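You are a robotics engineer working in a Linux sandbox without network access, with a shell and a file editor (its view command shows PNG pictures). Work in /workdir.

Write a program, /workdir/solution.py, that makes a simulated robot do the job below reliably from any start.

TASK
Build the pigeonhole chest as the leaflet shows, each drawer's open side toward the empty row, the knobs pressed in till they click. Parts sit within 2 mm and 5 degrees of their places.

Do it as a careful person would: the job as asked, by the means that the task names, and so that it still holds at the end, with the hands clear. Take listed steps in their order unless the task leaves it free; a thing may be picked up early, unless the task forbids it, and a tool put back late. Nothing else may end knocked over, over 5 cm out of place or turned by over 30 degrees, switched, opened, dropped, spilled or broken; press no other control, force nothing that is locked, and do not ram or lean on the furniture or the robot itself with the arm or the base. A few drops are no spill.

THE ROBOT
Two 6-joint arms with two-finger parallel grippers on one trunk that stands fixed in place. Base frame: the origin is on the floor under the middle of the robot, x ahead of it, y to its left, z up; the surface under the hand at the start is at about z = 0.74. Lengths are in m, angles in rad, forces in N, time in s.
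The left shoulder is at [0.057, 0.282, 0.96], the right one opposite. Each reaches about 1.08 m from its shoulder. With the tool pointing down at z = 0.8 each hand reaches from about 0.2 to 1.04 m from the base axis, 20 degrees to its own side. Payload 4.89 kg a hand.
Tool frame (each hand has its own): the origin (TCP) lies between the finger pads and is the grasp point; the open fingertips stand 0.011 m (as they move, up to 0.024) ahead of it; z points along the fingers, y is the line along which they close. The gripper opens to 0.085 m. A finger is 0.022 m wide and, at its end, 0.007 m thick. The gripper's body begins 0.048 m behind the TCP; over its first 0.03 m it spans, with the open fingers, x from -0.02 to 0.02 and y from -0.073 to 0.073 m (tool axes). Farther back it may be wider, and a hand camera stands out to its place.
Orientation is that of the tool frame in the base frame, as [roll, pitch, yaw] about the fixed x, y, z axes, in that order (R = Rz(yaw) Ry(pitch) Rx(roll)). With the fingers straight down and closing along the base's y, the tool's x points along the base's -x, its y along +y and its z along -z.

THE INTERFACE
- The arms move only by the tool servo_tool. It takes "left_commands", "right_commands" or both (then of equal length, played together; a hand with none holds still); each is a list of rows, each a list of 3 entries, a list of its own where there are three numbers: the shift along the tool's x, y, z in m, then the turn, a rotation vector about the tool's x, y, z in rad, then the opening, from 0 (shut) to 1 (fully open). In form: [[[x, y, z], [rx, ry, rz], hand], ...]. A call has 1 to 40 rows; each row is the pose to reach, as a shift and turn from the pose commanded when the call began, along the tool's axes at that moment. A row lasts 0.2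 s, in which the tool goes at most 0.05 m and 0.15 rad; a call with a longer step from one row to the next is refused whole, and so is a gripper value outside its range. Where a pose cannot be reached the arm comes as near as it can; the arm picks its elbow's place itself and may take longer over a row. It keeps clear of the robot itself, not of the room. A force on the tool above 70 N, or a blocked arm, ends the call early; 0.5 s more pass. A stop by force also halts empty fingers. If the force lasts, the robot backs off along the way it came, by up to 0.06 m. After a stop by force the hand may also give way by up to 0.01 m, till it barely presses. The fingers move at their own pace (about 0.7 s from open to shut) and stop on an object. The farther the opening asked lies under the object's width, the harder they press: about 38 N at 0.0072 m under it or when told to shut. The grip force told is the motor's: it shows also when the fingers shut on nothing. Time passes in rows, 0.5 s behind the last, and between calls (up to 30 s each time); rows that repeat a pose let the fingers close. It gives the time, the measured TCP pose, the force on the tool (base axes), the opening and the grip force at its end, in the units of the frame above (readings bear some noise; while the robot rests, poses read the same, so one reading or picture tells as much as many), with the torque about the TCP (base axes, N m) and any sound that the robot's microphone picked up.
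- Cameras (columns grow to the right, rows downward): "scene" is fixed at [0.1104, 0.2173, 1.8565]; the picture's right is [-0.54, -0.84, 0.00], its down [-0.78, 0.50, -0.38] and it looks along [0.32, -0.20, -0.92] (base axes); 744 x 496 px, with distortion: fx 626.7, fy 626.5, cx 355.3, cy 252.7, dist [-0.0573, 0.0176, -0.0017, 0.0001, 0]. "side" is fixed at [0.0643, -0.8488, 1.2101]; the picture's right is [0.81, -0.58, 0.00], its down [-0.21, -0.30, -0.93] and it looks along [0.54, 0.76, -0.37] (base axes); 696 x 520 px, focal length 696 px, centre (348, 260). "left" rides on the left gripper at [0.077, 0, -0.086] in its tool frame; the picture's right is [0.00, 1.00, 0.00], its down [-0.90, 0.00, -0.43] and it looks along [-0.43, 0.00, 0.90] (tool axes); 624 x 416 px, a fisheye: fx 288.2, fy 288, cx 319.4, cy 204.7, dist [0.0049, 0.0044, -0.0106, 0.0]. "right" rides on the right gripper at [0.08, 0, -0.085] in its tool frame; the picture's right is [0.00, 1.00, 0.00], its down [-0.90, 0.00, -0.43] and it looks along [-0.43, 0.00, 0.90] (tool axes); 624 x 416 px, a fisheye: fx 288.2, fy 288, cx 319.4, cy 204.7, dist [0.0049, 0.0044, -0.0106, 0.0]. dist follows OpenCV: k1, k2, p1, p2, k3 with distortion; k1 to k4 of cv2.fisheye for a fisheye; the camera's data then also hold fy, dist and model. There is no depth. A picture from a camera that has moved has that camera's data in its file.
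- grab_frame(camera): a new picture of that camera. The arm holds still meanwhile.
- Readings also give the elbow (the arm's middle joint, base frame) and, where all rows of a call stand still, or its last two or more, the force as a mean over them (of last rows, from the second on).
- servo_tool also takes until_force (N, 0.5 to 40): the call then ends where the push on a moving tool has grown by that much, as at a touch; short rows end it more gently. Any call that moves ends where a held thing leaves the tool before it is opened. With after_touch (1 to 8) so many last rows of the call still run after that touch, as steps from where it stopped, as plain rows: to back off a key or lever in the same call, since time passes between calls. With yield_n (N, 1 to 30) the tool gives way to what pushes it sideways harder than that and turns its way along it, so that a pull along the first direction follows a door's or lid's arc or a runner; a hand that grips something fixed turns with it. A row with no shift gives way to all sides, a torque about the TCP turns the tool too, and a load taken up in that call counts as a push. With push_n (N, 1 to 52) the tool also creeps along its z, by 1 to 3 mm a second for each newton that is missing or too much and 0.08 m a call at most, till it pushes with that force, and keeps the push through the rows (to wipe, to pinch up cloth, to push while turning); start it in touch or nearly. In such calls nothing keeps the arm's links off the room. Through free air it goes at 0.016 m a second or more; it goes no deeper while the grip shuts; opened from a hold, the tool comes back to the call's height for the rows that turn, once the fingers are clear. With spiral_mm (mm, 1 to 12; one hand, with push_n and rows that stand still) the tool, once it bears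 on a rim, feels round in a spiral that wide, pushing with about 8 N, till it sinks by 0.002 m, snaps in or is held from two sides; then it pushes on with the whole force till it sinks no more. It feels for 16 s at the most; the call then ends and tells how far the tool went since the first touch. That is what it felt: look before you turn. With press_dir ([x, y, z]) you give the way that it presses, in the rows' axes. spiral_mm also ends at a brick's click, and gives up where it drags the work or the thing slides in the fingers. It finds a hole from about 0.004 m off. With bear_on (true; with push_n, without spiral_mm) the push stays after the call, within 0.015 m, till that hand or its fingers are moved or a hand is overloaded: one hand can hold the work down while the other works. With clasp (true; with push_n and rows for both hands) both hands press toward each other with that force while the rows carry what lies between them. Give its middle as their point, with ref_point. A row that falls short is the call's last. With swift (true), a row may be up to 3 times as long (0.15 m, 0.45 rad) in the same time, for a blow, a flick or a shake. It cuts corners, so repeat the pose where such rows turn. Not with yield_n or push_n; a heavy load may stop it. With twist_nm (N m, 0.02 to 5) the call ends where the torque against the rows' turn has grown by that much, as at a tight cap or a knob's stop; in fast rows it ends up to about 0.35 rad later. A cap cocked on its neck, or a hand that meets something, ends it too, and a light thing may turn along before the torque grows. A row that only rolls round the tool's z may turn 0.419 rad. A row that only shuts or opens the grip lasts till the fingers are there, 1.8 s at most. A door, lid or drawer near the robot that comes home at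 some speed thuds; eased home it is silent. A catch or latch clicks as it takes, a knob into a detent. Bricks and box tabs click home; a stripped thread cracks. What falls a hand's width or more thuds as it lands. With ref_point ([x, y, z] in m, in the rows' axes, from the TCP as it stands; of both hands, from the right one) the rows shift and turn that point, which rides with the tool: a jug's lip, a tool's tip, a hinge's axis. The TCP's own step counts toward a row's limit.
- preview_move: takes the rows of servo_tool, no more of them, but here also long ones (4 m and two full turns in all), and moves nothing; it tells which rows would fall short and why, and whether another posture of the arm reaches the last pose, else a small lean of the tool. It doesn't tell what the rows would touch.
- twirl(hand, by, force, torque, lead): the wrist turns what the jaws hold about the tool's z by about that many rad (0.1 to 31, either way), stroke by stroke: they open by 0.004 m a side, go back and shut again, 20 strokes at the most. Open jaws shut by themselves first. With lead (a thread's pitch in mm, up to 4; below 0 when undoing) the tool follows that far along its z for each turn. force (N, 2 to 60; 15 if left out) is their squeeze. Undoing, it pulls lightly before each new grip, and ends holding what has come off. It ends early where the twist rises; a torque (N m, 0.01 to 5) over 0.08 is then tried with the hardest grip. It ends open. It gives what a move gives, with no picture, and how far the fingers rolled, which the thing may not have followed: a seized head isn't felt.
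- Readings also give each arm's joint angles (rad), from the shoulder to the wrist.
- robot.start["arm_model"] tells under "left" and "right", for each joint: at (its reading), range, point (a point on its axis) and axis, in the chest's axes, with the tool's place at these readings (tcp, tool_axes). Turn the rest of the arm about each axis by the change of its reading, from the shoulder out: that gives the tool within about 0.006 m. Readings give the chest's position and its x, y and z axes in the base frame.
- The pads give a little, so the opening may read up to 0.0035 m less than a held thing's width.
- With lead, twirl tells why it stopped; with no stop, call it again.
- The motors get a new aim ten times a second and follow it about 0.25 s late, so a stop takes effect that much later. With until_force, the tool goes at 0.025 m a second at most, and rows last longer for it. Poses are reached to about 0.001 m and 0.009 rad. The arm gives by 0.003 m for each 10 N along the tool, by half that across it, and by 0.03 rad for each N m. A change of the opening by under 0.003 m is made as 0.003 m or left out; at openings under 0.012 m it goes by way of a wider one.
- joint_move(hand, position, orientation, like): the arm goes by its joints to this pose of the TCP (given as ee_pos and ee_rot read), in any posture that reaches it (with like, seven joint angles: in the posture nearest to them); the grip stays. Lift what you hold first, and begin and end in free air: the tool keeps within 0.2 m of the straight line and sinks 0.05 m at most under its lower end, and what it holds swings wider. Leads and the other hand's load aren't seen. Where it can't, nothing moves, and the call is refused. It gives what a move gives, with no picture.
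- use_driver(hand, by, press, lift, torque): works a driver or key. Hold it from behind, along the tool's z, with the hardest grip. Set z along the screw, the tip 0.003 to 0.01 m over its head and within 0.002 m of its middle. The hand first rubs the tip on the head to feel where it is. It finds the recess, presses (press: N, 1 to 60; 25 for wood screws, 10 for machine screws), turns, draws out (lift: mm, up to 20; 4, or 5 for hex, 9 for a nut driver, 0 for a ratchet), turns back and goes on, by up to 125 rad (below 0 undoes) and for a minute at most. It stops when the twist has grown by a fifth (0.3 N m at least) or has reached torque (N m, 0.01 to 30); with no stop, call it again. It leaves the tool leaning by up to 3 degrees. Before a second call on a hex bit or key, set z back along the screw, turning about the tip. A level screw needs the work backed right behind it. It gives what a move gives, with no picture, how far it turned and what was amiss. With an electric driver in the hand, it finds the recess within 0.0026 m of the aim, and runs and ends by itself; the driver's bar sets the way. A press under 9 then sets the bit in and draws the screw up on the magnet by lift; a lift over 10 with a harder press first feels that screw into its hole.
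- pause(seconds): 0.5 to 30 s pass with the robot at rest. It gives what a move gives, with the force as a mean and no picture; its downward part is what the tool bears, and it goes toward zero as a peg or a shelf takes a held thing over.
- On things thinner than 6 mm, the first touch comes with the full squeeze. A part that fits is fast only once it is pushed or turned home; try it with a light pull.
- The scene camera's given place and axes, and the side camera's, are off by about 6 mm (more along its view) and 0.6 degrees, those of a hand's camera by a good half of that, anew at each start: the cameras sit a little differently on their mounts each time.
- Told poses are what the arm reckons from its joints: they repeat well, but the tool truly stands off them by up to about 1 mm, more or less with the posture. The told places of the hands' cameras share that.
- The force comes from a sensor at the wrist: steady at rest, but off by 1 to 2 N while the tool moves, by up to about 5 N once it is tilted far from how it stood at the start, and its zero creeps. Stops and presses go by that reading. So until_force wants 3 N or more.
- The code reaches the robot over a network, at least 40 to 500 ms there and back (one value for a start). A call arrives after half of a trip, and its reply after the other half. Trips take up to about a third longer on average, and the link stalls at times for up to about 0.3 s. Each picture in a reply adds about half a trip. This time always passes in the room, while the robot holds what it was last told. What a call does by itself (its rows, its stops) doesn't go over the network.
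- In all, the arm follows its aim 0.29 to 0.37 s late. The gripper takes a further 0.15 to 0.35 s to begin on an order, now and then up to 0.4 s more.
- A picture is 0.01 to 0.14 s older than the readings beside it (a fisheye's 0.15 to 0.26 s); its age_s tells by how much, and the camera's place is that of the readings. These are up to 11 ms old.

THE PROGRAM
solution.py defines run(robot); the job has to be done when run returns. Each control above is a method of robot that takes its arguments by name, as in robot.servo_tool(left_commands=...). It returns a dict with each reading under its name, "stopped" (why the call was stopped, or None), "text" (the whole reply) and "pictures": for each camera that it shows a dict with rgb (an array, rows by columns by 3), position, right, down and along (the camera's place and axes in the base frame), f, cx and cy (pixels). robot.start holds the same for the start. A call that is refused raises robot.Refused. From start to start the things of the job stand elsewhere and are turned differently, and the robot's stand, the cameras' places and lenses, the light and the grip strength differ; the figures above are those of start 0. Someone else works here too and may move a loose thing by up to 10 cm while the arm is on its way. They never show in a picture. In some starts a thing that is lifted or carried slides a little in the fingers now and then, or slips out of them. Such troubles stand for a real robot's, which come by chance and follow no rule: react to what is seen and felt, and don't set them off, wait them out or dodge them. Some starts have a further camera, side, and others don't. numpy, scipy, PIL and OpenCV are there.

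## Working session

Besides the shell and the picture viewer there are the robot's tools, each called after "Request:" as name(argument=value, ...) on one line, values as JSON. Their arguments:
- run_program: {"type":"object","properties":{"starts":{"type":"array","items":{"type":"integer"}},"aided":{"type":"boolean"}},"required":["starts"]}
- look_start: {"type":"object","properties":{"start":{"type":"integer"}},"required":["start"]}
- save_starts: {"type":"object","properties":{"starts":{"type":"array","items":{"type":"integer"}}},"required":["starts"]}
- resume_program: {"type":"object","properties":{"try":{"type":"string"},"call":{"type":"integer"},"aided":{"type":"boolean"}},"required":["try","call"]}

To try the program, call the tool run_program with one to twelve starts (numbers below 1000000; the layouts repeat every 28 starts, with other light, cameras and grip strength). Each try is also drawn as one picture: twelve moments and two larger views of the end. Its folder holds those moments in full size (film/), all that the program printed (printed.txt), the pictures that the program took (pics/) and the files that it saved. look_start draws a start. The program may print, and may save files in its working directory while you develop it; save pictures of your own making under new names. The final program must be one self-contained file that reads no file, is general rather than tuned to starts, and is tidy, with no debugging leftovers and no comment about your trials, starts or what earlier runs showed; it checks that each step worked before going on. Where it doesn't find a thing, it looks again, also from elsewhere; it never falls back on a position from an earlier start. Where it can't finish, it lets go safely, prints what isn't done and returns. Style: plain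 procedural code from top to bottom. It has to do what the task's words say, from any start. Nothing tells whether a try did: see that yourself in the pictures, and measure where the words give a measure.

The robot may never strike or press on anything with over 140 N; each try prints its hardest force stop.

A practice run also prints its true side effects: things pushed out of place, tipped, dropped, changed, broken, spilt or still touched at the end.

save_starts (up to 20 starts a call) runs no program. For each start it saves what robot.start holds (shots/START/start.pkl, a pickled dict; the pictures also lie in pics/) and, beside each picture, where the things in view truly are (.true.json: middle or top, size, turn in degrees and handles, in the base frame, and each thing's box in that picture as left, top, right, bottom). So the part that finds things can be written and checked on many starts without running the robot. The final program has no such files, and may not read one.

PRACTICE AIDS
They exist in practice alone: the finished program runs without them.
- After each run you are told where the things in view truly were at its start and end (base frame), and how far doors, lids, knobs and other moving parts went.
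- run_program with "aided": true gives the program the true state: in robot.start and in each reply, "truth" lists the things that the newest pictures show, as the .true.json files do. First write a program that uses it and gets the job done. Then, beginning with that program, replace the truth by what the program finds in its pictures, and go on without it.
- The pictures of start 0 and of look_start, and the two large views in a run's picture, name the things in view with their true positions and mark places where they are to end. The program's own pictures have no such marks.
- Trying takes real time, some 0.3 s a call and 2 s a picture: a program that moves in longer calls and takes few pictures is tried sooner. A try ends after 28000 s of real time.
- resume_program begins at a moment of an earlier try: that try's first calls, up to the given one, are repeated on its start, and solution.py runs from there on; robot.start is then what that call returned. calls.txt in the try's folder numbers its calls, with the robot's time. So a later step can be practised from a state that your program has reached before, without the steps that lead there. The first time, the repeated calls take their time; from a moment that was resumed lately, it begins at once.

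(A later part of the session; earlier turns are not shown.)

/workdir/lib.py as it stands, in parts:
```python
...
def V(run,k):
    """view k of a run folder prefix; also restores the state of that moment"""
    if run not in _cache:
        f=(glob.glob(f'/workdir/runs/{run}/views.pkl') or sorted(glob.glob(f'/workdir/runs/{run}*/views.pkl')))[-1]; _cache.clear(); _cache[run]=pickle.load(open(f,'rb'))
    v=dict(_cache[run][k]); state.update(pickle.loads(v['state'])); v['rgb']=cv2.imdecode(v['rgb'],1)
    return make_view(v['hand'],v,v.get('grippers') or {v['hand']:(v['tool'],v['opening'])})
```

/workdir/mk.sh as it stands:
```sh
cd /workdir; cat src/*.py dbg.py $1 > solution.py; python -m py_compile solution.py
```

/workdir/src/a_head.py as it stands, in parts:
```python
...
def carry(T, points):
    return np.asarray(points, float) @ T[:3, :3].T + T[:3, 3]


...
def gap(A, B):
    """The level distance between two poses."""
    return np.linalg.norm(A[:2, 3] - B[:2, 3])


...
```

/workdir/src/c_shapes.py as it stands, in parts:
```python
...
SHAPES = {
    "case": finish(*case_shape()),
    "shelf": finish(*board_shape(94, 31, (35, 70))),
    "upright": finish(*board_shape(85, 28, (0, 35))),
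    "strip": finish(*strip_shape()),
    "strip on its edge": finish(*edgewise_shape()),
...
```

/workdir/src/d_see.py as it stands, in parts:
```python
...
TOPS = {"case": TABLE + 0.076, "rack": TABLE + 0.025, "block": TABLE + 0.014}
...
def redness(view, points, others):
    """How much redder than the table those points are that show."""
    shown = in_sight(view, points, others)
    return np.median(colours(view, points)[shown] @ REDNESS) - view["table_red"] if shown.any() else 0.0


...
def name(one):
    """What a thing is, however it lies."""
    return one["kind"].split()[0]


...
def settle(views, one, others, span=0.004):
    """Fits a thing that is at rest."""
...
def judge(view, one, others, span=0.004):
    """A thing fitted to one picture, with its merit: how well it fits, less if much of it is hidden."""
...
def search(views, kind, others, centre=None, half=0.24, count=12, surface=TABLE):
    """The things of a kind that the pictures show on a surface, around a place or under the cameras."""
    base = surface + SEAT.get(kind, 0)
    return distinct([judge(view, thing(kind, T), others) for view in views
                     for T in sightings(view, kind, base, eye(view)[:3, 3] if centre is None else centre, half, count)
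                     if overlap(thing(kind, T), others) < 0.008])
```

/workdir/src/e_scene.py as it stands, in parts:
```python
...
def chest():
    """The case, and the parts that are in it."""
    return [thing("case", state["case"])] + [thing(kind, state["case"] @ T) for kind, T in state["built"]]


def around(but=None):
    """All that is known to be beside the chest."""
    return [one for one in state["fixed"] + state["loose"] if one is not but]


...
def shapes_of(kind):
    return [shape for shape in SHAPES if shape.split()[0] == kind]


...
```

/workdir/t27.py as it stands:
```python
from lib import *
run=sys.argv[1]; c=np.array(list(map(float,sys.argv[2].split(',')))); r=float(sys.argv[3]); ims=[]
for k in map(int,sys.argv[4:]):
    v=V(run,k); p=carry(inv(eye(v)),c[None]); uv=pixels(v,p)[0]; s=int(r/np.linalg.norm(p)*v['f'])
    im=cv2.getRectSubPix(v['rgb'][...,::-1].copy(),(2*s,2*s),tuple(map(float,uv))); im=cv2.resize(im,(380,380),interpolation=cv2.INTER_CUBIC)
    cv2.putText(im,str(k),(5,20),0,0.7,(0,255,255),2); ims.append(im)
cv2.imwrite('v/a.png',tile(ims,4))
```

Request:
resume_program(try="024_start3", call=178)

```text
start 3: the program ran to its end; ended at 1270 s after 177 calls; force stops 0; side effects: none; picture: runs/027_start3/film.png
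truly, at the start (base frame, m): pigeonhole case middle [0.675, -0.05, 0.782], turned -90.0 degrees; slotted shelf middle [0.66, 0.22, 0.781], turned -90.0 degrees; slotted shelf middle [0.7, 0.22, 0.781], turned -90.0 degrees; slotted upright middle [0.74, 0.22, 0.781], turned -90.0 degrees; slotted upright middle [0.78, 0.22, 0.781], turned -90.0 degrees; small drawer middle [0.785, -0.296, 0.775], turned 88.0 degrees; small drawer middle [0.611, -0.328, 0.775], turned -6.0 degrees; small drawer middle [0.59, -0.535, 0.775], turned 96.0 degrees; small drawer middle [0.884, -0.412, 0.775], turned -39.0 degrees; small drawer middle [0.637, -0.43, 0.775], turned 122.0 degrees; small drawer middle [0.686, -0.55, 0.775], turned -10.0 degrees; edge strip middle [0.54, -0.049, 0.745], turned -94.0 degrees; edge strip middle [0.642, -0.222, 0.745], turned -3.0 degrees; maple knob middle [0.488, -0.052, 0.75], turned 87.0 degrees; maple knob middle [0.772, 0.086, 0.75], turned 162.0 degrees; maple knob middle [0.649, 0.094, 0.75], turned 80.0 degrees
truly, at the end (base frame, m): pigeonhole case middle [0.675, -0.051, 0.782], turned -90.0 degrees; slotted shelf middle [0.703, -0.051, 0.781], turned -90.0 degrees; slotted shelf middle [0.647, -0.051, 0.781], turned -90.0 degrees; slotted upright middle [0.675, -0.082, 0.781], turned 0.0 degrees; slotted upright middle [0.675, -0.02, 0.781], turned 0.0 degrees; small drawer middle [0.785, -0.296, 0.775], turned 88.0 degrees; small drawer middle [0.611, -0.328, 0.775], turned -6.0 degrees; small drawer middle [0.59, -0.535, 0.775], turned 96.0 degrees; small drawer middle [0.884, -0.412, 0.775], turned -39.0 degrees; small drawer middle [0.637, -0.43, 0.775], turned 122.0 degrees; small drawer middle [0.686, -0.55, 0.775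], turned -10.0 degrees; edge strip middle [0.765, -0.05, 0.821], turned -90.0 degrees; edge strip middle [0.585, -0.05, 0.821], turned 90.0 degrees; maple knob middle [0.488, -0.052, 0.75], turned 87.0 degrees; maple knob middle [0.9, 0.323, 0.75], turned -150.0 degrees; maple knob middle [0.649, 0.094, 0.75], turned 80.0 degrees
```

Request:
resume_program(try="024_start12", call=196)

```text
start 12: the program ran to its end; ended at 731 s after 57 calls; force stops 0; side effects: none; picture: runs/028_start12/film.png
truly, at the start (base frame, m): pigeonhole case middle [0.695, -0.012, 0.782], turned -89.0 degrees; slotted shelf middle [0.66, 0.27, 0.781], turned -90.0 degrees; slotted shelf middle [0.7, 0.27, 0.781], turned -90.0 degrees; slotted upright middle [0.74, 0.27, 0.781], turned -90.0 degrees; slotted upright middle [0.78, 0.27, 0.781], turned -90.0 degrees; small drawer middle [0.672, -0.385, 0.775], turned 179.0 degrees; small drawer middle [0.582, -0.199, 0.775], turned 176.0 degrees; small drawer middle [0.647, -0.297, 0.775], turned 51.0 degrees; small drawer middle [0.753, -0.191, 0.775], turned -73.0 degrees; small drawer middle [0.908, -0.346, 0.775], turned 27.0 degrees; small drawer middle [0.649, -0.474, 0.775], turned -121.0 degrees; edge strip middle [0.56, 0.045, 0.745], turned -87.0 degrees; edge strip middle [0.516, -0.329, 0.745], turned -93.0 degrees; maple knob middle [0.695, 0.145, 0.75], turned 26.0 degrees; maple knob middle [0.75, 0.389, 0.75], turned 84.0 degrees; maple knob middle [0.502, 0.107, 0.75], turned 43.0 degrees
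truly, at the end (base frame, m): pigeonhole case middle [0.695, -0.012, 0.782], turned -89.0 degrees; slotted shelf middle [0.723, -0.012, 0.781], turned -89.0 degrees; slotted shelf middle [0.667, -0.013, 0.781], turned -89.0 degrees; slotted upright middle [0.695, -0.044, 0.781], turned 1.0 degrees; slotted upright middle [0.694, 0.018, 0.781], turned 1.0 degrees; small drawer middle [0.672, -0.385, 0.775], turned 179.0 degrees; small drawer middle [0.582, -0.199, 0.775], turned 176.0 degrees; small drawer middle [0.647, -0.297, 0.775], turned 51.0 degrees; small drawer middle [0.753, -0.191, 0.775], turned -73.0 degrees; small drawer middle [0.908, -0.346, 0.775], turned 27.0 degrees; small drawer middle [0.649, -0.474, 0.775], turned -121.0 degrees; edge strip middle [0.605, -0.014, 0.821], turned -89.0 degrees; edge strip middle [0.785, -0.011, 0.821], turned 91.0 degrees; maple knob middle [0.695, 0.145, 0.75], turned 26.0 degrees; maple knob middle [0.75, 0.389, 0.75], turned 84.0 degrees; maple knob middle [0.502, 0.107, 0.75], turned 43.0 degrees
```

```bash
cd /workdir && for d in 025_start9 026_start5 027_start3 028_start12; do echo == $d; grep -E "MISHAP|HALT|drag|push over|on top|stock strip|PLAN|relocate|RETHINK|hover|closed|DONE" runs/$d/log.txt | cut -c1-170; done
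```

```text
== 025_start9
 547 v0 stock strip 1
 594 v8 stock strip 1 0.78 edge(525,-85) 0.43(694,-186) 0.36(440,-226)
 594 v8 push over strip on its edge right [0.52 -0.08 0.74 -0.00 -0.00 1.51] [-0.00 -0.02 0.04 2.22 2.22 -0.00]
 628 v9 hover strip on its edge 0.9074 0.8166 1 [0.8 -0.0 -0.1 0.1 -0.1 4.1]
 649 v12 stock strip 1 0.93(509,-84) 0.48(437,-305)
 649 v12 PLAN strip left [0.51 -0.08 0.74 0.00 0.00 1.52] [0.00 -0.00 0.03 -3.14 0.00 0.00]
 687 v13 hover strip 0.9106 0.9106 1 [-0.4 -1.1 -0.1 0.0 0.1 -4.3]
 694 v13 closed 0.0181 43 [0.40 0.00 -0.30]
 742 v21 DONE
== 026_start5
 581 v0 stock strip 2 0.81 edge(393,-134)
 626 v8 stock strip 2 0.85 edge(394,-133) 0.40(625,-553) 0.38(858,-556) 0.35(338,36)
 671 v10 on top case 0.60(551,65)
 671 v10 PLAN strip left [0.55 0.07 0.82 0.00 0.00 -1.56] [-0.00 0.00 0.03 0.00 3.14 0.00]
 679 v11 hover strip 0.6873 0.6873 1 [-0.4 -0.3 0.1 -0.0 0.1 -2.2]
 687 v11 closed 0.018 39.9 [-0.10 -0.30 0.80]
 741 v17 push over strip on its edge right [0.39 -0.13 0.74 0.00 -0.00 -1.55] [0.00 0.02 0.04 -2.22 2.22 0.00]
 750 v18 hover strip on its edge 0.8632 0.7769 1 [0.4 -1.6 -0.0 -0.3 0.2 -0.6]
 776 v21 stock strip 1 0.94(377,-135)
 776 v21 PLAN strip left [0.38 -0.13 0.74 -0.00 0.00 -1.55] [-0.00 0.00 0.03 0.00 3.14 0.00]
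 810 v22 hover strip 0.8955 0.8955 1 [-0.7 0.8 -0.0 0.0 -0.1 5.9]
 818 v22 closed 0.018 40 [-0.60 0.70 1.30]
 873 v28 DONE
== 027_start3
 533 v0 stock strip 2 0.91(540,-49) 0.46(845,-151)
 585 v8 stock strip 2 0.90(539,-50) 0.48(665,-175) 0.46(845,-151) 0.38(709,552)
 624 v10 on top case 0.44(588,-56) 0.53(760,-46) 0.39(570,-42) 0.24 edge(689,-145) 0.26 edge(577,-46)
 624 v10 relocate knob left [0.78 0.08 0.75 -0.00 0.00 2.82] [0.01 -0.01 0.02 -2.06 -2.06 -0.31] [0.90 0.33 0.75 0.00 0.00 -1.05]
 645 v11 hover knob 0.5162 0.9097 1 [-0.1 -0.3 -0.2 -0.0 1.3 -1.1]
 653 v11 closed 0.0288 25.7 [0.20 0.80 1.10]
 683 v12 MISHAP there is no room for the fingers
 707 v15 stock strip 2 0.90(539,-50) 0.65(764,-48) 0.46(845,-151)
 707 v15 MISHAP there is no room for the fingers
 746 v18 stock strip 2 0.90(539,-50) 0.72(766,-48) 0.42(845,-153)
 746 v18 MISHAP there is no room for the fingers
 790 v21 stock strip 2 0.90(539,-50) 0.73(765,-48) 0.47(845,-151)
 858 v29 stock strip 2 0.85(539,-49) 0.77(665,-171) 0.62(767,-50)
 858 v29 drag right [0.00 0.00 0.03 2.22 2.22 -0.00] [-55.4 23.0 0.0 0.0 0.0 -120.0]
 894 v30 hover strip 0.7864 0.7864 1 [1.1 -0.6 -0.1 0.2 -0.2 0.7]
 911 v31 stock strip 2 0.77(665,-171) 0.66(513,-97)
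 911 v31 PLAN strip right [0.51 -0.10 0.74 0.00 -0.00 1.40] [-0.09 0.00 0.03 0.00 3.14 0.00]
 918 v32 hover strip 0.8173 0.8173 1 [-0.3 0.1 0.1 -0.0 -0.6 1.9]
 926 v32 closed 0.018 26.3 [0.00 0.50 1.00]
 982 v38 drag right [-0.00 -0.01 0.03 -2.11 2.11 0.23] [0.0 -60.0 0.0 -0.0 -0.0 -0.0]
1018 v39 hover strip 0.8514 0.8514 1 [-0.4 -1.1 0.0 -0.2 -0.1 -2.0]
1036 v40 stock strip 1 0.80(664,-172)
1036 v40 MISHAP the strip did not slide
1050 v43 stock strip 1 0.93(664,-172) 0.50(825,30)
1050 v43 drag right [-0.00 -0.00 0.03 -2.11 -2.11 -0.23] [0.0 -60.0 0.0 0.0 -0.0 0.0]
1088 v44 hover strip 1 0 0.287 [0.0 0.8 -0.0 -0.0 -0.0 -0.5]
1106 v45 stock strip 1 0.76(664,-172)
1106 v45 MISHAP the strip did not slide
1119 v48 stock strip 1 0.82(664,-171)
1119 v48 drag left [-0.00 -0.00 0.03 -2.11 -2.11 -0.23] [-55.4 -23.0 -0.0 -0.0 0.0 -0.0]
1163 v49 hover strip 1 0 0.2639 [-0.0 -1.7 0.0 0.0 -0.0 -3.8]
1182 v50 stock strip 1 0.87(622,-187)
1182 v50 PLAN strip right [0.62 -0.19 0.74 -0.00 -0.00 0.00] [-0.09 0.00 0.03 0.00 3.14 0.00]
1195 v51 hover strip 0.81 0.81 1 [0.6 0.9 -0.0 -0.0 -0.2 1.4]
1203 v51 closed 0.018 26 [-0.60 0.90 1.70]
1263 v59 DONE
== 028_start12
 562 v0 stock strip 1
 609 v8 stock strip 1 0.84(577,20) 0.42(578,-602) 0.39(920,-603)
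 609 v8 drag left [-0.00 -0.00 0.03 -2.11 2.11 0.23] [-37.0 -15.3 -0.0 -0.0 -0.0 80.0]
 650 v9 hover strip 0.9125 0.9125 1 [0.5 0.4 0.0 -0.1 -0.0 -3.1]
 664 v10 stock strip 1 0.80(568,53) 0.39(738,218)
 664 v10 PLAN strip left [0.57 0.05 0.74 -0.00 0.00 -1.51] [-0.07 0.00 0.03 0.00 3.14 0.00]
 670 v11 hover strip 0.8776 0.8776 1 [0.5 0.1 -0.1 0.0 -0.0 -2.1]
 677 v11 closed 0.0179 24.8 [-0.10 0.70 0.20]
 726 v17 DONE
```

Request:
resume_program(try="024_start0", call=438)

```text
start 0: the program ran to its end; ended at 1760 s after 124 calls; force stops 0; side effects: none; picture: runs/029_start0/film.png
truly, at the start (base frame, m): pigeonhole case middle [0.596, 0.06, 0.782], turned -89.0 degrees; slotted shelf middle [0.56, 0.32, 0.781], turned -90.0 degrees; slotted shelf middle [0.6, 0.32, 0.781], turned -90.0 degrees; slotted upright middle [0.64, 0.32, 0.781], turned -90.0 degrees; slotted upright middle [0.68, 0.32, 0.781], turned -90.0 degrees; small drawer middle [0.636, -0.28, 0.775], turned -167.0 degrees; small drawer middle [0.547, -0.129, 0.775], turned -122.0 degrees; small drawer middle [0.445, -0.122, 0.775], turned -35.0 degrees; small drawer middle [0.673, -0.124, 0.775], turned 108.0 degrees; small drawer middle [0.537, -0.316, 0.775], turned -178.0 degrees; small drawer middle [0.717, -0.413, 0.775], turned 95.0 degrees; edge strip middle [0.45, 0.085, 0.745], turned -96.0 degrees; edge strip middle [0.441, -0.3, 0.745], turned -89.0 degrees; maple knob middle [0.384, 0.161, 0.75], turned -52.0 degrees; maple knob middle [0.509, 0.426, 0.75], turned -63.0 degrees; maple knob middle [0.396, 0.217, 0.75], turned -83.0 degrees
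truly, at the end (base frame, m): pigeonhole case middle [0.596, 0.059, 0.782], turned -89.0 degrees; slotted shelf middle [0.624, 0.06, 0.781], turned 91.0 degrees; slotted shelf middle [0.567, 0.059, 0.781], turned 91.0 degrees; slotted upright middle [0.596, 0.028, 0.781], turned -179.0 degrees; slotted upright middle [0.595, 0.091, 0.781], turned -179.0 degrees; small drawer middle [0.652, 0.06, 0.781], turned -89.0 degrees; small drawer middle [0.595, 0.121, 0.781], turned -90.0 degrees; small drawer middle [0.595, 0.059, 0.781], turned -89.0 degrees; small drawer middle [0.596, -0.003, 0.781], turned -89.0 degrees; small drawer middle [0.652, -0.002, 0.781], turned -89.0 degrees; small drawer middle [0.651, 0.122, 0.781], turned -89.0 degrees; edge strip middle [0.506, 0.058, 0.821], turned -90.0 degrees; edge strip middle [0.686, 0.061, 0.821], turned -89.0 degrees; maple knob middle [0.384, 0.161, 0.75], turned -52.0 degrees; maple knob middle [0.509, 0.426, 0.75], turned -63.0 degrees; maple knob middle [0.396, 0.217, 0.75], turned -83.0 degrees
```

Request:
resume_program(try="024_start10", call=706)

```text
start 10: the program ran to its end; ended at 4000 s after 436 calls; force stops 0; side effects: none; picture: runs/030_start10/film.png
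truly, at the start (base frame, m): pigeonhole case middle [0.676, 0.07, 0.782], turned -93.0 degrees; slotted shelf middle [0.66, 0.37, 0.781], turned -90.0 degrees; slotted shelf middle [0.7, 0.37, 0.781], turned -90.0 degrees; slotted upright middle [0.74, 0.37, 0.781], turned -90.0 degrees; slotted upright middle [0.78, 0.37, 0.781], turned -90.0 degrees; small drawer middle [0.664, -0.108, 0.775], turned -76.0 degrees; small drawer middle [0.861, -0.205, 0.775], turned -18.0 degrees; small drawer middle [0.708, -0.248, 0.775], turned 9.0 degrees; small drawer middle [0.85, -0.287, 0.775], turned -64.0 degrees; small drawer middle [0.588, -0.224, 0.775], turned 91.0 degrees; small drawer middle [0.757, -0.378, 0.775], turned -33.0 degrees; edge strip middle [0.502, 0.1, 0.745], turned -116.0 degrees; edge strip middle [0.505, -0.259, 0.745], turned -73.0 degrees; maple knob middle [0.832, 0.366, 0.75], turned 96.0 degrees; maple knob middle [0.612, 0.259, 0.75], turned 154.0 degrees; maple knob middle [0.521, 0.466, 0.75], turned 156.0 degrees
truly, at the end (base frame, m): pigeonhole case middle [0.677, 0.07, 0.782], turned -93.0 degrees; slotted shelf middle [0.705, 0.069, 0.781], turned 87.0 degrees; slotted shelf middle [0.649, 0.071, 0.781], turned 87.0 degrees; slotted upright middle [0.676, 0.039, 0.781], turned 177.0 degrees; slotted upright middle [0.678, 0.101, 0.781], turned 177.0 degrees; small drawer middle [0.731, 0.006, 0.781], turned -93.0 degrees; small drawer middle [0.68, 0.131, 0.781], turned -93.0 degrees; small drawer middle [0.674, 0.008, 0.781], turned -93.0 degrees; small drawer middle [0.733, 0.068, 0.781], turned -93.0 degrees; small drawer middle [0.736, 0.13, 0.781], turned -93.0 degrees; small drawer middle [0.677, 0.07, 0.781], turned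 -93.0 degrees; edge strip middle [0.767, 0.066, 0.821], turned -93.0 degrees; edge strip middle [0.587, 0.074, 0.821], turned 87.0 degrees; maple knob middle [0.731, 0.006, 0.823], turned 148.0 degrees; maple knob middle [0.68, 0.131, 0.823], turned 96.0 degrees; maple knob middle [0.622, 0.339, 0.754], turned 95.0 degrees
```

Request:
resume_program(try="024_start6", call=591)

```text
start 6: the program ran to its end; ended at 5920 s after 1160 calls; force stops 0; side effects: none; picture: runs/031_start6/film.png
truly, at the start (base frame, m): pigeonhole case middle [0.575, 0.0, 0.782], turned -90.0 degrees; slotted shelf middle [0.56, 0.27, 0.781], turned -90.0 degrees; slotted shelf middle [0.6, 0.27, 0.781], turned -90.0 degrees; slotted upright middle [0.64, 0.27, 0.781], turned -90.0 degrees; slotted upright middle [0.68, 0.27, 0.781], turned -90.0 degrees; small drawer middle [0.555, -0.202, 0.775], turned -145.0 degrees; small drawer middle [0.694, -0.402, 0.775], turned -162.0 degrees; small drawer middle [0.595, -0.293, 0.775], turned 42.0 degrees; small drawer middle [0.493, -0.302, 0.775], turned -111.0 degrees; small drawer middle [0.496, -0.435, 0.775], turned -153.0 degrees; small drawer middle [0.677, -0.168, 0.775], turned -12.0 degrees; edge strip middle [0.378, -0.185, 0.745], turned 82.0 degrees; edge strip middle [0.432, -0.353, 0.745], turned 91.0 degrees; maple knob middle [0.663, 0.142, 0.75], turned 10.0 degrees; maple knob middle [0.44, 0.366, 0.75], turned -145.0 degrees; maple knob middle [0.427, 0.415, 0.75], turned -109.0 degrees
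truly, at the end (base frame, m): pigeonhole case middle [0.575, -0.002, 0.782], turned -90.0 degrees; slotted shelf middle [0.603, -0.002, 0.781], turned -90.0 degrees; slotted shelf middle [0.547, -0.002, 0.781], turned -90.0 degrees; slotted upright middle [0.575, 0.029, 0.781], turned 0.0 degrees; slotted upright middle [0.575, -0.033, 0.781], turned 0.0 degrees; small drawer middle [0.631, -0.064, 0.781], turned -90.0 degrees; small drawer middle [0.575, 0.06, 0.781], turned -90.0 degrees; small drawer middle [0.574, -0.064, 0.781], turned -90.0 degrees; small drawer middle [0.632, 0.059, 0.781], turned -90.0 degrees; small drawer middle [0.631, -0.003, 0.781], turned -90.0 degrees; small drawer middle [0.575, -0.003, 0.781], turned -90.0 degrees; edge strip middle [0.665, -0.002, 0.821], turned 90.0 degrees; edge strip middle [0.485, -0.002, 0.821], turned -90.0 degrees; maple knob middle [0.631, -0.003, 0.823], turned 127.0 degrees; maple knob middle [0.575, -0.003, 0.823], turned 148.0 degrees; maple knob middle [0.648, 0.252, 0.779], turned -87.0 degrees
```

```bash
cd /workdir; for d in 029_start0 030_start10 031_start6; do echo == $d; grep -E "MISHAP|HALT|drag|push over|on top|stock knob|stock drawer|PLAN|relocate|RETHINK|hover|closed|DONE|GIVEUP" runs/$d/log.txt | cut -c1-170 | head -48; done
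```

```text
== 029_start0
1378 v0 stock drawer 2 0.59 back(643,-90)
1378 v0 stock knob 6 1.00(394,225) 1.00(438,490) 0.93(384,357) 0.93(505,432) 0.84(379,168) 0.83(510,217)
1423 v8 stock drawer 2 0.72 back(644,-91) 0.36(765,-190) 0.35(450,248)
1423 v8 stock knob 6 1.00(438,490) 0.99(377,168) 0.99(384,357) 0.98(394,225) 0.98(505,432) 0.97(510,215) 0.40(953,254)
1468 v10 on top case 0.30(558,26) 0.29(547,100) 0.19(604,-11) 0.20(589,65) 0.20(633,121) 0.51 back(613,-19) 0.27 back(538,104) 0.38 side(613,-15)
1468 v10 relocate drawer on its back right [0.61 -0.02 0.82 0.00 0.00 -0.04] [0.03 0.00 0.04 -0.00 -2.54 -0.00] [0.51 -0.18 0.74 -0.00 -0.00 -1.57]
1483 v11 hover drawer on its back 0.491 0.4419 1 [0.2 -0.1 0.2 0.0 -0.1 -10.9]
1490 v11 closed 0.0547 37.8 [-0.40 1.70 0.60]
1510 v12 stock drawer 2 0.72 back(644,-91) 0.52(511,-180)
1519 v13 PLAN drawer right [0.51 -0.18 0.74 -0.00 0.00 -1.58] [-0.00 -0.00 0.06 -2.22 2.22 0.00]
1523 v14 hover drawer 0.8966 0.8966 1 [-0.1 0.8 0.0 0.3 -0.4 3.5]
1531 v14 closed 0.0547 37 [-0.20 -0.40 -0.10]
1583 v20 relocate drawer on its back left [0.64 -0.09 0.74 -0.00 0.00 -3.02] [-0.00 -0.00 0.04 -2.22 2.22 0.00] [0.60 -0.18 0.74 0.00 0.00 3.14]
1596 v21 hover drawer on its back 0.5893 0.5304 0.874 [-0.0 -1.0 -0.3 -0.2 -0.0 -5.5]
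1603 v21 closed 0.0701 37.4 [0.60 0.70 1.60]
1621 v22 stock drawer 1 0.53 back(599,-180)
1621 v22 relocate drawer on its back right [0.60 -0.18 0.74 -0.00 -0.00 -3.14] [0.03 -0.00 0.04 -2.89 0.00 1.22] [0.60 -0.18 0.74 0.00 0.00 1.57]
1640 v23 hover drawer on its back 0.6494 0.5844 1 [1.1 0.2 -0.7 -0.1 0.8 -8.7]
1647 v23 closed 0.055 37.1 [0.70 -1.10 0.30]
1667 v24 stock drawer 1 0.67(599,-179)
1676 v25 PLAN drawer right [0.60 -0.18 0.74 -0.00 -0.00 1.56] [-0.00 0.00 0.06 2.22 2.22 -0.00]
1679 v26 hover drawer 0.878 0.878 1 [0.1 -0.5 -0.1 0.1 -0.1 0.4]
1687 v26 closed 0.0547 37 [-0.40 -0.60 -0.60]
1753 v34 DONE
== 030_start10
2039 v0 stock knob 5 0.96(615,305) 0.78(620,255) 0.71(833,356) 0.41(619,337)
2080 v8 stock knob 5 0.98(784,520) 0.94(615,306) 0.87(833,356) 0.86(620,256) 0.41(619,337)
2124 v10 on top case 0.09(635,50)
2134 v12 on top block 0.19(618,341) 0.20 head(616,342)
2145 v14 on top rack 0.21 head(630,338)
2145 v14 PLAN knob left [0.78 0.52 0.75 0.15 0.23 -1.05] [-0.01 0.00 0.02 2.85 -0.00 1.32]
2151 v15 hover knob 0.5126 0.8809 1 [-0.1 1.2 -0.2 -13.6 1.7 -45.5]
2158 v15 closed 0.0197 26.9 [1.90 -1.70 -0.80]
2216 v21 relocate knob left [0.83 0.36 0.75 -0.00 0.00 1.74] [0.01 0.00 0.02 2.22 2.22 -0.00] [0.90 0.48 0.75 0.00 0.00 -1.05]
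2225 v22 hover knob 0.5617 0.8803 1 [2.0 -0.6 -0.2 0.1 2.2 -70.1]
2232 v22 closed 0.0287 26.4 [1.50 -1.40 0.20]
2256 v23 stock knob 4 0.94(615,306) 0.86(620,256) 0.79(903,482) 0.41(619,337)
2256 v23 PLAN knob left [0.90 0.48 0.75 -0.00 -0.00 -1.05] [-0.01 0.00 0.02 2.85 -0.00 1.32]
2264 v24 hover knob 0.4801 0.8616 1 [-0.3 0.3 -0.1 0.0 8.1 9.2]
2271 v24 closed 0.0197 26.9 [2.00 -1.40 -0.90]
2329 v30 relocate knob left [0.62 0.26 0.75 0.00 -0.00 2.72] [0.00 -0.00 0.02 -3.14 0.00 0.00] [0.66 0.54 0.75 -0.00 -0.00 -2.09]
2343 v31 hover knob 0.6029 0.6758 1 [-0.5 0.7 -0.4 -0.0 -0.3 -40.3]
2350 v31 closed 0.02 27.1 [1.10 -1.00 -0.30]
2367 v32 stock knob 3 0.94(615,306) 0.79(657,541) 0.41(619,337)
2367 v32 PLAN knob left [0.66 0.54 0.75 0.00 0.00 -2.10] [-0.01 0.00 0.02 2.85 -0.00 1.32]
2373 v33 hover knob 0.3567 0.8018 1 [-0.1 -0.1 -0.0 0.0 -2.9 14.6]
2380 v33 closed 0.0197 26.7 [1.00 -2.30 0.80]
2442 v43 MISHAP there is no room for the fingers
2459 v46 stock knob 2 0.96(615,305) 0.79(621,338)
2459 v46 MISHAP there is no room for the fingers
2503 v49 stock knob 2 0.93(616,306) 0.71(621,338)
2503 v49 MISHAP there is no room for the fingers
2549 v52 stock knob 2 1.00(616,306) 0.75(622,338)
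2608 v60 stock knob 2 0.94(616,305) 0.75(622,338) 0.41(565,-504)
2608 v60 MISHAP there is no room for the fingers
2657 v63 stock knob 2 0.92(615,305) 0.79(621,339)
2657 v63 MISHAP there is no room for the fingers
2702 v66 stock knob 2 0.94(615,306) 0.76(621,338)
2702 v66 MISHAP there is no room for the fingers
2744 v69 stock knob 2 0.95(615,306) 0.78(621,338)
2801 v77 stock knob 2 0.96(616,305) 0.78(622,341)
2801 v77 MISHAP there is no room for the fingers
2850 v80 stock knob 2 1.00(616,306) 0.73(621,338)
2850 v80 MISHAP there is no room for the fingers
2896 v83 stock knob 2 0.93(615,305) 0.74(621,338)
2896 v83 MISHAP there is no room for the fingers
2939 v86 stock knob 2 0.95(617,305) 0.78(622,339)
2994 v94 stock knob 2 0.96(616,306) 0.78(622,340)
2994 v94 MISHAP there is no room for the fingers
3043 v97 stock knob 2 0.99(615,305) 0.74(621,338)
3043 v97 MISHAP there is no room for the fingers
3085 v100 stock knob 2 0.95(615,305) 0.74(622,338)
3085 v100 MISHAP there is no room for the fingers
== 031_start6
1695 v0 stock knob 6 0.87(404,274) 0.75(524,327) 0.69(657,138)
1741 v8 stock knob 6 0.95(657,136) 0.93(522,330) 0.88(686,444) 0.86(402,273)
1778 v10 on top case
1793 v12 on top block 0.50(461,283) 0.26(517,328) 0.22(405,273)
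1803 v14 on top rack 0.25(528,323) 0.08(549,312) 0.22(652,249) 0.05(650,313) 0.05(612,312) 0.04(575,313)
1803 v14 PLAN knob left [0.69 0.44 0.75 0.00 0.00 -0.46] [-0.01 0.00 0.02 2.85 -0.00 1.32]
1811 v15 hover knob 0.7009 0.8358 1 [0.6 -0.6 0.4 4.7 271.0 35.5]
1818 v15 closed 0.02 36.1 [0.90 -0.40 2.20]
1877 v21 relocate knob left [0.66 0.14 0.75 -0.00 0.00 0.21] [0.01 0.01 0.02 2.06 2.06 -0.31] [0.84 0.33 0.75 0.00 0.00 -1.05]
1887 v22 hover knob 0.5207 0.7169 1 [0.9 0.5 -0.2 0.0 2.2 -38.0]
1894 v22 closed 0.0292 37.2 [1.10 -0.10 0.60]
1916 v23 stock knob 5 0.95(837,332) 0.93(522,330) 0.86(402,273) 0.65(461,283)
1916 v23 PLAN knob left [0.84 0.33 0.75 0.00 0.00 -1.02] [-0.01 0.00 0.02 2.85 -0.00 1.32]
1924 v24 hover knob 0.5569 0.8923 1 [0.1 -1.0 -0.0 -0.0 -0.8 -13.0]
1931 v24 closed 0.0196 37.1 [0.50 -0.20 0.70]
1992 v32 relocate knob left [0.52 0.33 0.75 0.24 0.19 -1.79] [0.01 0.00 0.02 -2.46 1.95 0.00] [0.54 0.45 0.75 -0.00 -0.00 -2.09]
2001 v33 hover knob 0.5338 0.9203 1 [-0.9 -0.4 -0.3 4.3 3.2 -36.0]
2008 v33 closed 0.0296 36.9 [0.40 0.00 0.40]
2023 v34 stock knob 4 0.89(543,449) 0.86(402,273) 0.65(461,283)
2023 v34 PLAN knob left [0.54 0.45 0.75 0.29 0.15 -2.20] [-0.01 0.00 0.02 2.85 -0.00 1.32]
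2029 v35 hover knob 0.6275 0.889 1 [-0.0 -1.0 0.4 4.8 0.9 20.9]
2035 v35 closed 0.02 36.8 [1.50 0.10 -1.40]
2091 v41 relocate knob left [0.40 0.27 0.75 -0.00 -0.00 -2.11] [0.01 -0.00 0.02 -2.74 1.54 0.00] [0.45 0.48 0.75 -0.00 -0.00 -2.62]
2100 v42 hover knob 0.6444 0.9867 1 [-1.9 0.8 -0.3 0.0 1.9 -13.8]
2107 v42 closed 0.0211 36.6 [0.90 0.10 0.10]
2124 v43 stock knob 3 0.76(446,473)
2124 v43 PLAN knob left [0.45 0.47 0.75 -0.00 0.00 2.84] [-0.01 0.00 0.02 2.85 -0.00 1.32]
2130 v44 hover knob 0.5588 0.8796 1 [0.2 -0.9 0.0 -0.1 -0.3 28.4]
2136 v44 closed 0.0196 36.6 [1.60 0.00 -1.70]
2194 v52 MISHAP no such part is in sight
2204 v53 stock knob 2
2249 v61 stock knob 2
2287 v63 on top case
2301 v65 on top block 0.43(462,284)
2312 v67 on top rack 0.22(653,249) 0.09(549,312)
2312 v67 MISHAP no such part is in sight
2322 v68 stock knob 2
2368 v76 stock knob 2 0.40(958,205)
2406 v78 on top case 0.33 head(576,60)
2420 v80 on top block 0.42(462,284)
2430 v82 on top rack 0.30(652,249) 0.05(549,313) 0.05(575,315)
2430 v82 relocate knob left [0.96 0.20 0.75 0.00 0.00 -1.88] [-0.01 -0.00 0.02 -0.46 2.81 0.07] [0.84 0.33 0.75 -0.00 -0.00 -1.57]
2441 v83 hover knob 0.07692 0 1 [-1.0 1.8 1.0 35.4 264.9 263.9]
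2441 v83 MISHAP the part is not where it was
2459 v86 stock knob 2 0.43(956,205)
2516 v94 stock knob 2 0.43(956,205)
2555 v96 on top case 0.09(523,-7)
2570 v98 on top block 0.40(462,284)
```

```bash
cd /workdir && ls -ld --time-style=full-iso runs/02[5-9]* runs/03* | cut -c24-; ls -l --time-style=full-iso rs2.py | cut -c24-; uptime; python t27.py 030_start10 0.618,0.32,0.75 0.09 11 12 13 14 45 46 48 49
```

```text
t 4096 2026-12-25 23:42:22.239021631 +0000 runs/025_start9
t 4096 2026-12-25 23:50:37.587042524 +0000 runs/026_start5
t 4096 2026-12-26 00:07:07.135084262 +0000 runs/027_start3
t 4096 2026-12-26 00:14:21.103102566 +0000 runs/028_start12
t 4096 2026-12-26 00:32:51.011149380 +0000 runs/029_start0
t 4096 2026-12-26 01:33:46.371303557 +0000 runs/030_start10
t 4096 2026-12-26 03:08:19.975542860 +0000 runs/031_start6
t 1500 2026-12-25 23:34:30.163559953 +0000 rs2.py
 03:09:12 up 12:46,  0 users,  load average: 0.12, 0.44, 0.58
```

View /workdir/v/a.png

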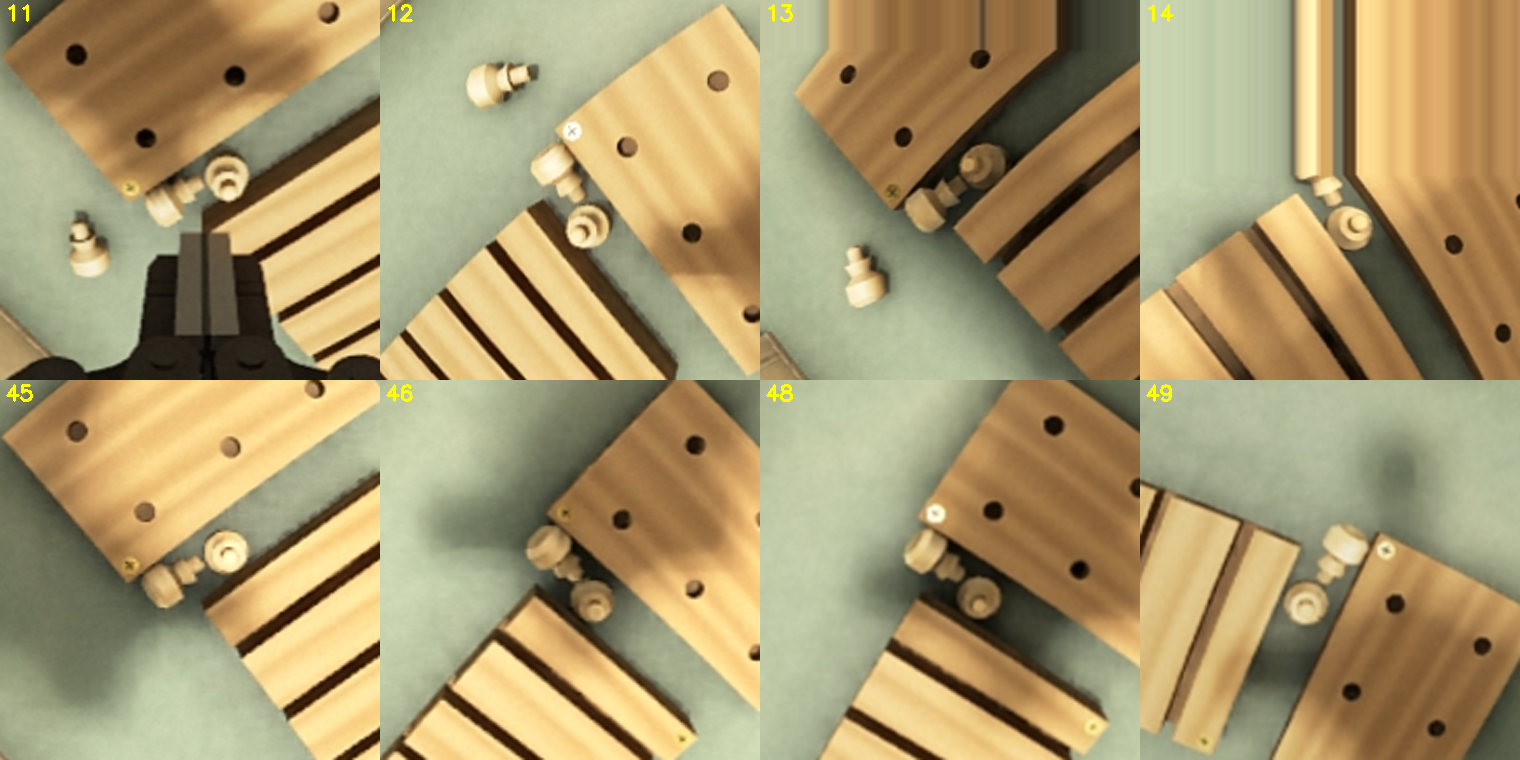

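```bash
cd /workdir && cat > t38.py <<'E'
from lib import *
def top(run,k,kind,base):
    views=[V(run,k-1),V(run,k)]; b=[o for o in chest()+around() if o['kind']==base][0]
    place=np.r_[b['pose'][:2,3],TOPS[base]]
    others=chest()+[o for o in around() if name(o)!=kind]
    found=[settle(views,one,others) for shape in shapes_of(kind) for one in search(views,shape,others,place,0.11,8,place[2])]
    print(run,k,kind,base)
    for f in found:
        js=[judge(v,f,others,0.001) for v in views]
        top_=carry(f['pose'],SHAPES[f['kind']]['mark'][:,:3]*(0.7,0.5,1))
        print('   %-22s (%.0f,%.0f,%.0f) joint %.2f'%(f['kind'],*1000*f['pose'][:3,3],f['quality']),'merit',*['%.2f'%j['merit'] for j in js],'q',*['%.2f'%j['quality'] for j in js],'apart %.1f'%(1000*gap(js[0]['pose'],js[1]['pose'])),'red',*['%.2f'%redness(v,top_,others) for v in views])
for k in (12,65,80,98): top('031_start6',k,'knob','block')
for k in (14,67,82): top('031_start6',k,'knob','rack')
for k in (78,96): top('031_start6',k,'knob','case')
top('030_start10',10,'knob','case');top('030_start10',12,'knob','block');top('030_start10',14,'knob','rack')
top('027_start3',10,'strip','case'); top('026_start5',10,'strip','case'); top('029_start0',10,'drawer','case')
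E
python t38.py; grep -E "PLAN|relocate|hover|MISHAP|on top" runs/031_start6/log.txt | sed -n '48,110p' | cut -c1-150
```

```text
031_start6 12 knob block
   knob                   (461,283,765) joint 0.50 merit 0.69 0.91 q 0.30 0.72 apart 0.2 red 0.11 0.09
   knob                   (517,328,764) joint 0.26 merit 0.45 0.44 q 0.35 0.34 apart 2.9 red 0.11 0.07
   knob                   (405,273,764) joint 0.22 merit 0.34 0.41 q 0.30 0.45 apart 2.0 red 0.10 0.10
031_start6 65 knob block
   knob                   (462,284,765) joint 0.43 merit 0.70 0.92 q 0.29 0.66 apart 0.4 red 0.09 0.09
031_start6 80 knob block
   knob                   (462,284,765) joint 0.42 merit 0.67 0.95 q 0.27 0.64 apart 0.3 red 0.09 0.10
031_start6 98 knob block
   knob                   (462,284,765) joint 0.40 merit 0.72 0.95 q 0.33 0.70 apart 0.6 red 0.08 0.10
031_start6 14 knob rack
   knob                   (528,323,775) joint 0.25 merit 0.00 0.61 q 0.39 0.36 apart 5.7 red 0.09 0.11
   knob                   (549,312,776) joint 0.08 merit 0.41 0.43 q 0.05 0.10 apart 1.7 red 0.11 0.15
   knob                   (652,249,775) joint 0.22 merit 0.35 0.44 q 0.30 0.29 apart 0.6 red 0.10 0.08
   knob                   (650,313,775) joint 0.05 merit 0.03 0.41 q 0.03 0.08 apart 3.4 red 0.08 0.15
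   knob                   (612,312,775) joint 0.05 merit 0.04 0.39 q 0.03 0.09 apart 1.0 red 0.08 0.16
   knob                   (575,313,775) joint 0.04 merit 0.00 0.37 q 0.04 0.06 apart 3.6 red 0.14 0.16
031_start6 67 knob rack
   knob                   (653,249,775) joint 0.22 merit 0.27 0.47 q 0.24 0.31 apart 1.8 red 0.10 0.11
   knob                   (549,312,775) joint 0.09 merit 0.37 0.44 q 0.06 0.11 apart 0.9 red 0.12 0.15
031_start6 82 knob rack
   knob                   (652,249,776) joint 0.30 merit 0.49 0.52 q 0.40 0.28 apart 1.1 red 0.10 0.11
   knob                   (549,313,776) joint 0.05 merit 0.41 0.44 q 0.10 0.11 apart 2.3 red 0.12 0.14
   knob                   (575,315,776) joint 0.05 merit 0.00 0.38 q 0.09 0.09 apart 2.9 red 0.14 0.16
031_start6 78 knob case
   knob on its head       (576,60,816) joint 0.33 merit 0.00 0.35 q 0.32 0.39 apart 2.1 red 0.00 0.00
031_start6 96 knob case
   knob                   (523,-7,826) joint 0.09 merit 0.00 0.44 q 0.07 0.18 apart 2.3 red 0.11 0.14
030_start10 10 knob case
   knob                   (635,50,826) joint 0.09 merit 0.00 0.00 q 0.12 0.07 apart 0.3 red 0.28 0.17
030_start10 12 knob block
   knob                   (618,341,764) joint 0.19 merit 0.46 0.09 q 0.41 0.52 apart 3.6 red 0.10 0.09
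   knob on its head       (616,342,754) joint 0.20 merit 0.35 0.34 q 0.39 0.38 apart 3.6 red 0.11 0.10
030_start10 14 knob rack
   knob on its head       (630,338,765) joint 0.21 merit 0.10 0.35 q 0.11 0.38 apart 0.5 red 0.12 0.11
027_start3 10 strip case
   strip                  (588,-56,816) joint 0.44 merit 0.54 0.67 q 0.56 0.67 apart 1.1 red 0.15 0.13
   strip                  (760,-46,816) joint 0.53 merit 0.61 0.66 q 0.61 0.66 apart 1.9 red 0.16 0.13
   strip                  (570,-42,816) joint 0.39 merit 0.00 0.35 q 0.39 0.35 apart 7.1 red 0.08 0.28
   strip on its edge      (689,-145,816) joint 0.24 merit 0.51 0.00 q 0.56 0.36 apart 4.0 red 0.15 0.13
   strip on its edge      (577,-46,816) joint 0.26 merit 0.00 0.36 q 0.44 0.40 apart 1.4 red 0.05 0.28
026_start5 10 strip case
   strip                  (551,65,816) joint 0.60 merit 0.62 0.58 q 0.62 0.58 apart 0.5 red 0.23 0.25
029_start0 10 drawer case
   drawer                 (558,26,816) joint 0.30 merit 0.49 0.08 q 0.49 0.08 apart 1.7 red 0.15 0.16
   drawer                 (547,100,816) joint 0.29 merit 0.42 0.42 q 0.42 0.42 apart 3.4 red 0.18 0.15
   drawer                 (604,-11,816) joint 0.19 merit 0.20 0.25 q 0.25 0.25 apart 2.2 red 0.14 0.14
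   drawer                 (589,65,816) joint 0.20 merit 0.36 0.28 q 0.36 0.28 apart 3.6 red 0.18 0.16
   drawer                 (633,121,816) joint 0.20 merit 0.32 0.05 q 0.32 0.05 apart 0.9 red 0.25 0.13
   drawer on its back     (613,-19,815) joint 0.51 merit 0.41 0.44 q 0.57 0.49 apart 0.7 red 0.13 0.15
   drawer on its back     (538,104,816) joint 0.27 merit 0.00 0.32 q 0.40 0.36 apart 0.7 red 0.18 0.17
   drawer on its side     (613,-15,816) joint 0.38 merit 0.35 0.35 q 0.49 0.39 apart 0.6 red 0.13 0.15
2933 v144 MISHAP there is no room for the fingers
3044 v157 on top case 0.37 head(576,-2)
3058 v159 on top block
3069 v161 on top rack 0.07(549,312) 0.24(653,249) 0.06(650,314) 0.05(575,315)
3069 v161 MISHAP there is no room for the fingers
3183 v174 on top case 0.17(522,36) 0.35 head(576,-2)
3198 v176 on top block
3208 v178 on top rack 0.31(652,249) 0.07(588,315) 0.07(549,313)
3208 v178 relocate knob left [0.96 0.20 0.75 -0.00 -0.00 -1.55] [-0.01 0.00 0.02 3.11 -0.00 0.47] [0.84 0.33 0.75 -0.00 -0.00 -1.57]
3216 v179 hover knob 0.2049 0 1 [2.4 1.3 0.1 1.0 263.0 7.4]
3216 v179 MISHAP the part is not where it was
3330 v192 on top case
3345 v194 on top block
3355 v196 on top rack 0.31(652,249) 0.05(549,312)
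3355 v196 MISHAP there is no room for the fingers
3467 v209 on top case 0.37 head(576,-2)
3482 v211 on top block
3492 v213 on top rack 0.19(653,248) 0.07(549,312) 0.03(587,311)
3492 v213 MISHAP there is no room for the fingers
3604 v226 on top case 0.42 head(576,-2)
3618 v228 on top block
3629 v230 on top rack 0.07(549,312) 0.29(653,248) 0.05(575,315)
3629 v230 MISHAP there is no room for the fingers
3744 v243 on top case 0.35 head(576,-2)
3759 v245 on top block
3769 v247 on top rack 0.32(652,249) 0.06(549,313)
3769 v247 MISHAP there is no room for the fingers
3886 v260 on top case 0.38 head(576,-2) 0.24 head(577,62)
3900 v262 on top block
3911 v264 on top rack 0.07(549,313) 0.32(653,249) 0.06(650,314)
3911 v264 MISHAP there is no room for the fingers
4024 v277 on top case 0.10(523,-5) 0.39 head(576,-2) 0.18 head(577,62)
4038 v279 on top block
4049 v281 on top rack 0.10(549,312) 0.31(653,249)
4049 v281 MISHAP there is no room for the fingers
4066 v284 MISHAP there is no room for the fingers
4203 v297 on top case 0.17 head(577,62)
4217 v299 on top block
4228 v301 on top rack 0.30(652,249) 0.07(549,311) 0.04(612,314)
4228 v301 MISHAP there is no room for the fingers
4344 v314 on top case
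4358 v316 on top block
4369 v318 on top rack 0.21(652,249) 0.06(549,312) 0.04(650,315) 0.06(575,316)
4369 v318 MISHAP there is no room for the fingers
4487 v331 on top case 0.36 head(576,-2) 0.15 head(577,62)
4501 v333 on top block
4512 v335 on top rack 0.27(652,249) 0.06(549,313)
4512 v335 MISHAP there is no room for the fingers
4623 v348 on top case
4637 v350 on top block
4647 v352 on top rack 0.05(548,314) 0.26(653,249) 0.04(650,314)
4647 v352 MISHAP there is no room for the fingers
4723 v363 MISHAP there is no room for the fingers
4868 v376 on top case 0.37 head(576,-2)
4882 v378 on top block
4892 v380 on top rack 0.23(652,249) 0.04(549,313)
4892 v380 MISHAP there is no room for the fingers
4910 v383 MISHAP there is no room for the fingers
5054 v396 on top case 0.09(523,-6) 0.34 head(576,-2)
5068 v398 on top block
5078 v400 on top rack 0.32(653,249) 0.06(549,311)
5078 v400 MISHAP there is no room for the fingers
5191 v413 on top case 0.39 head(576,-2)
```

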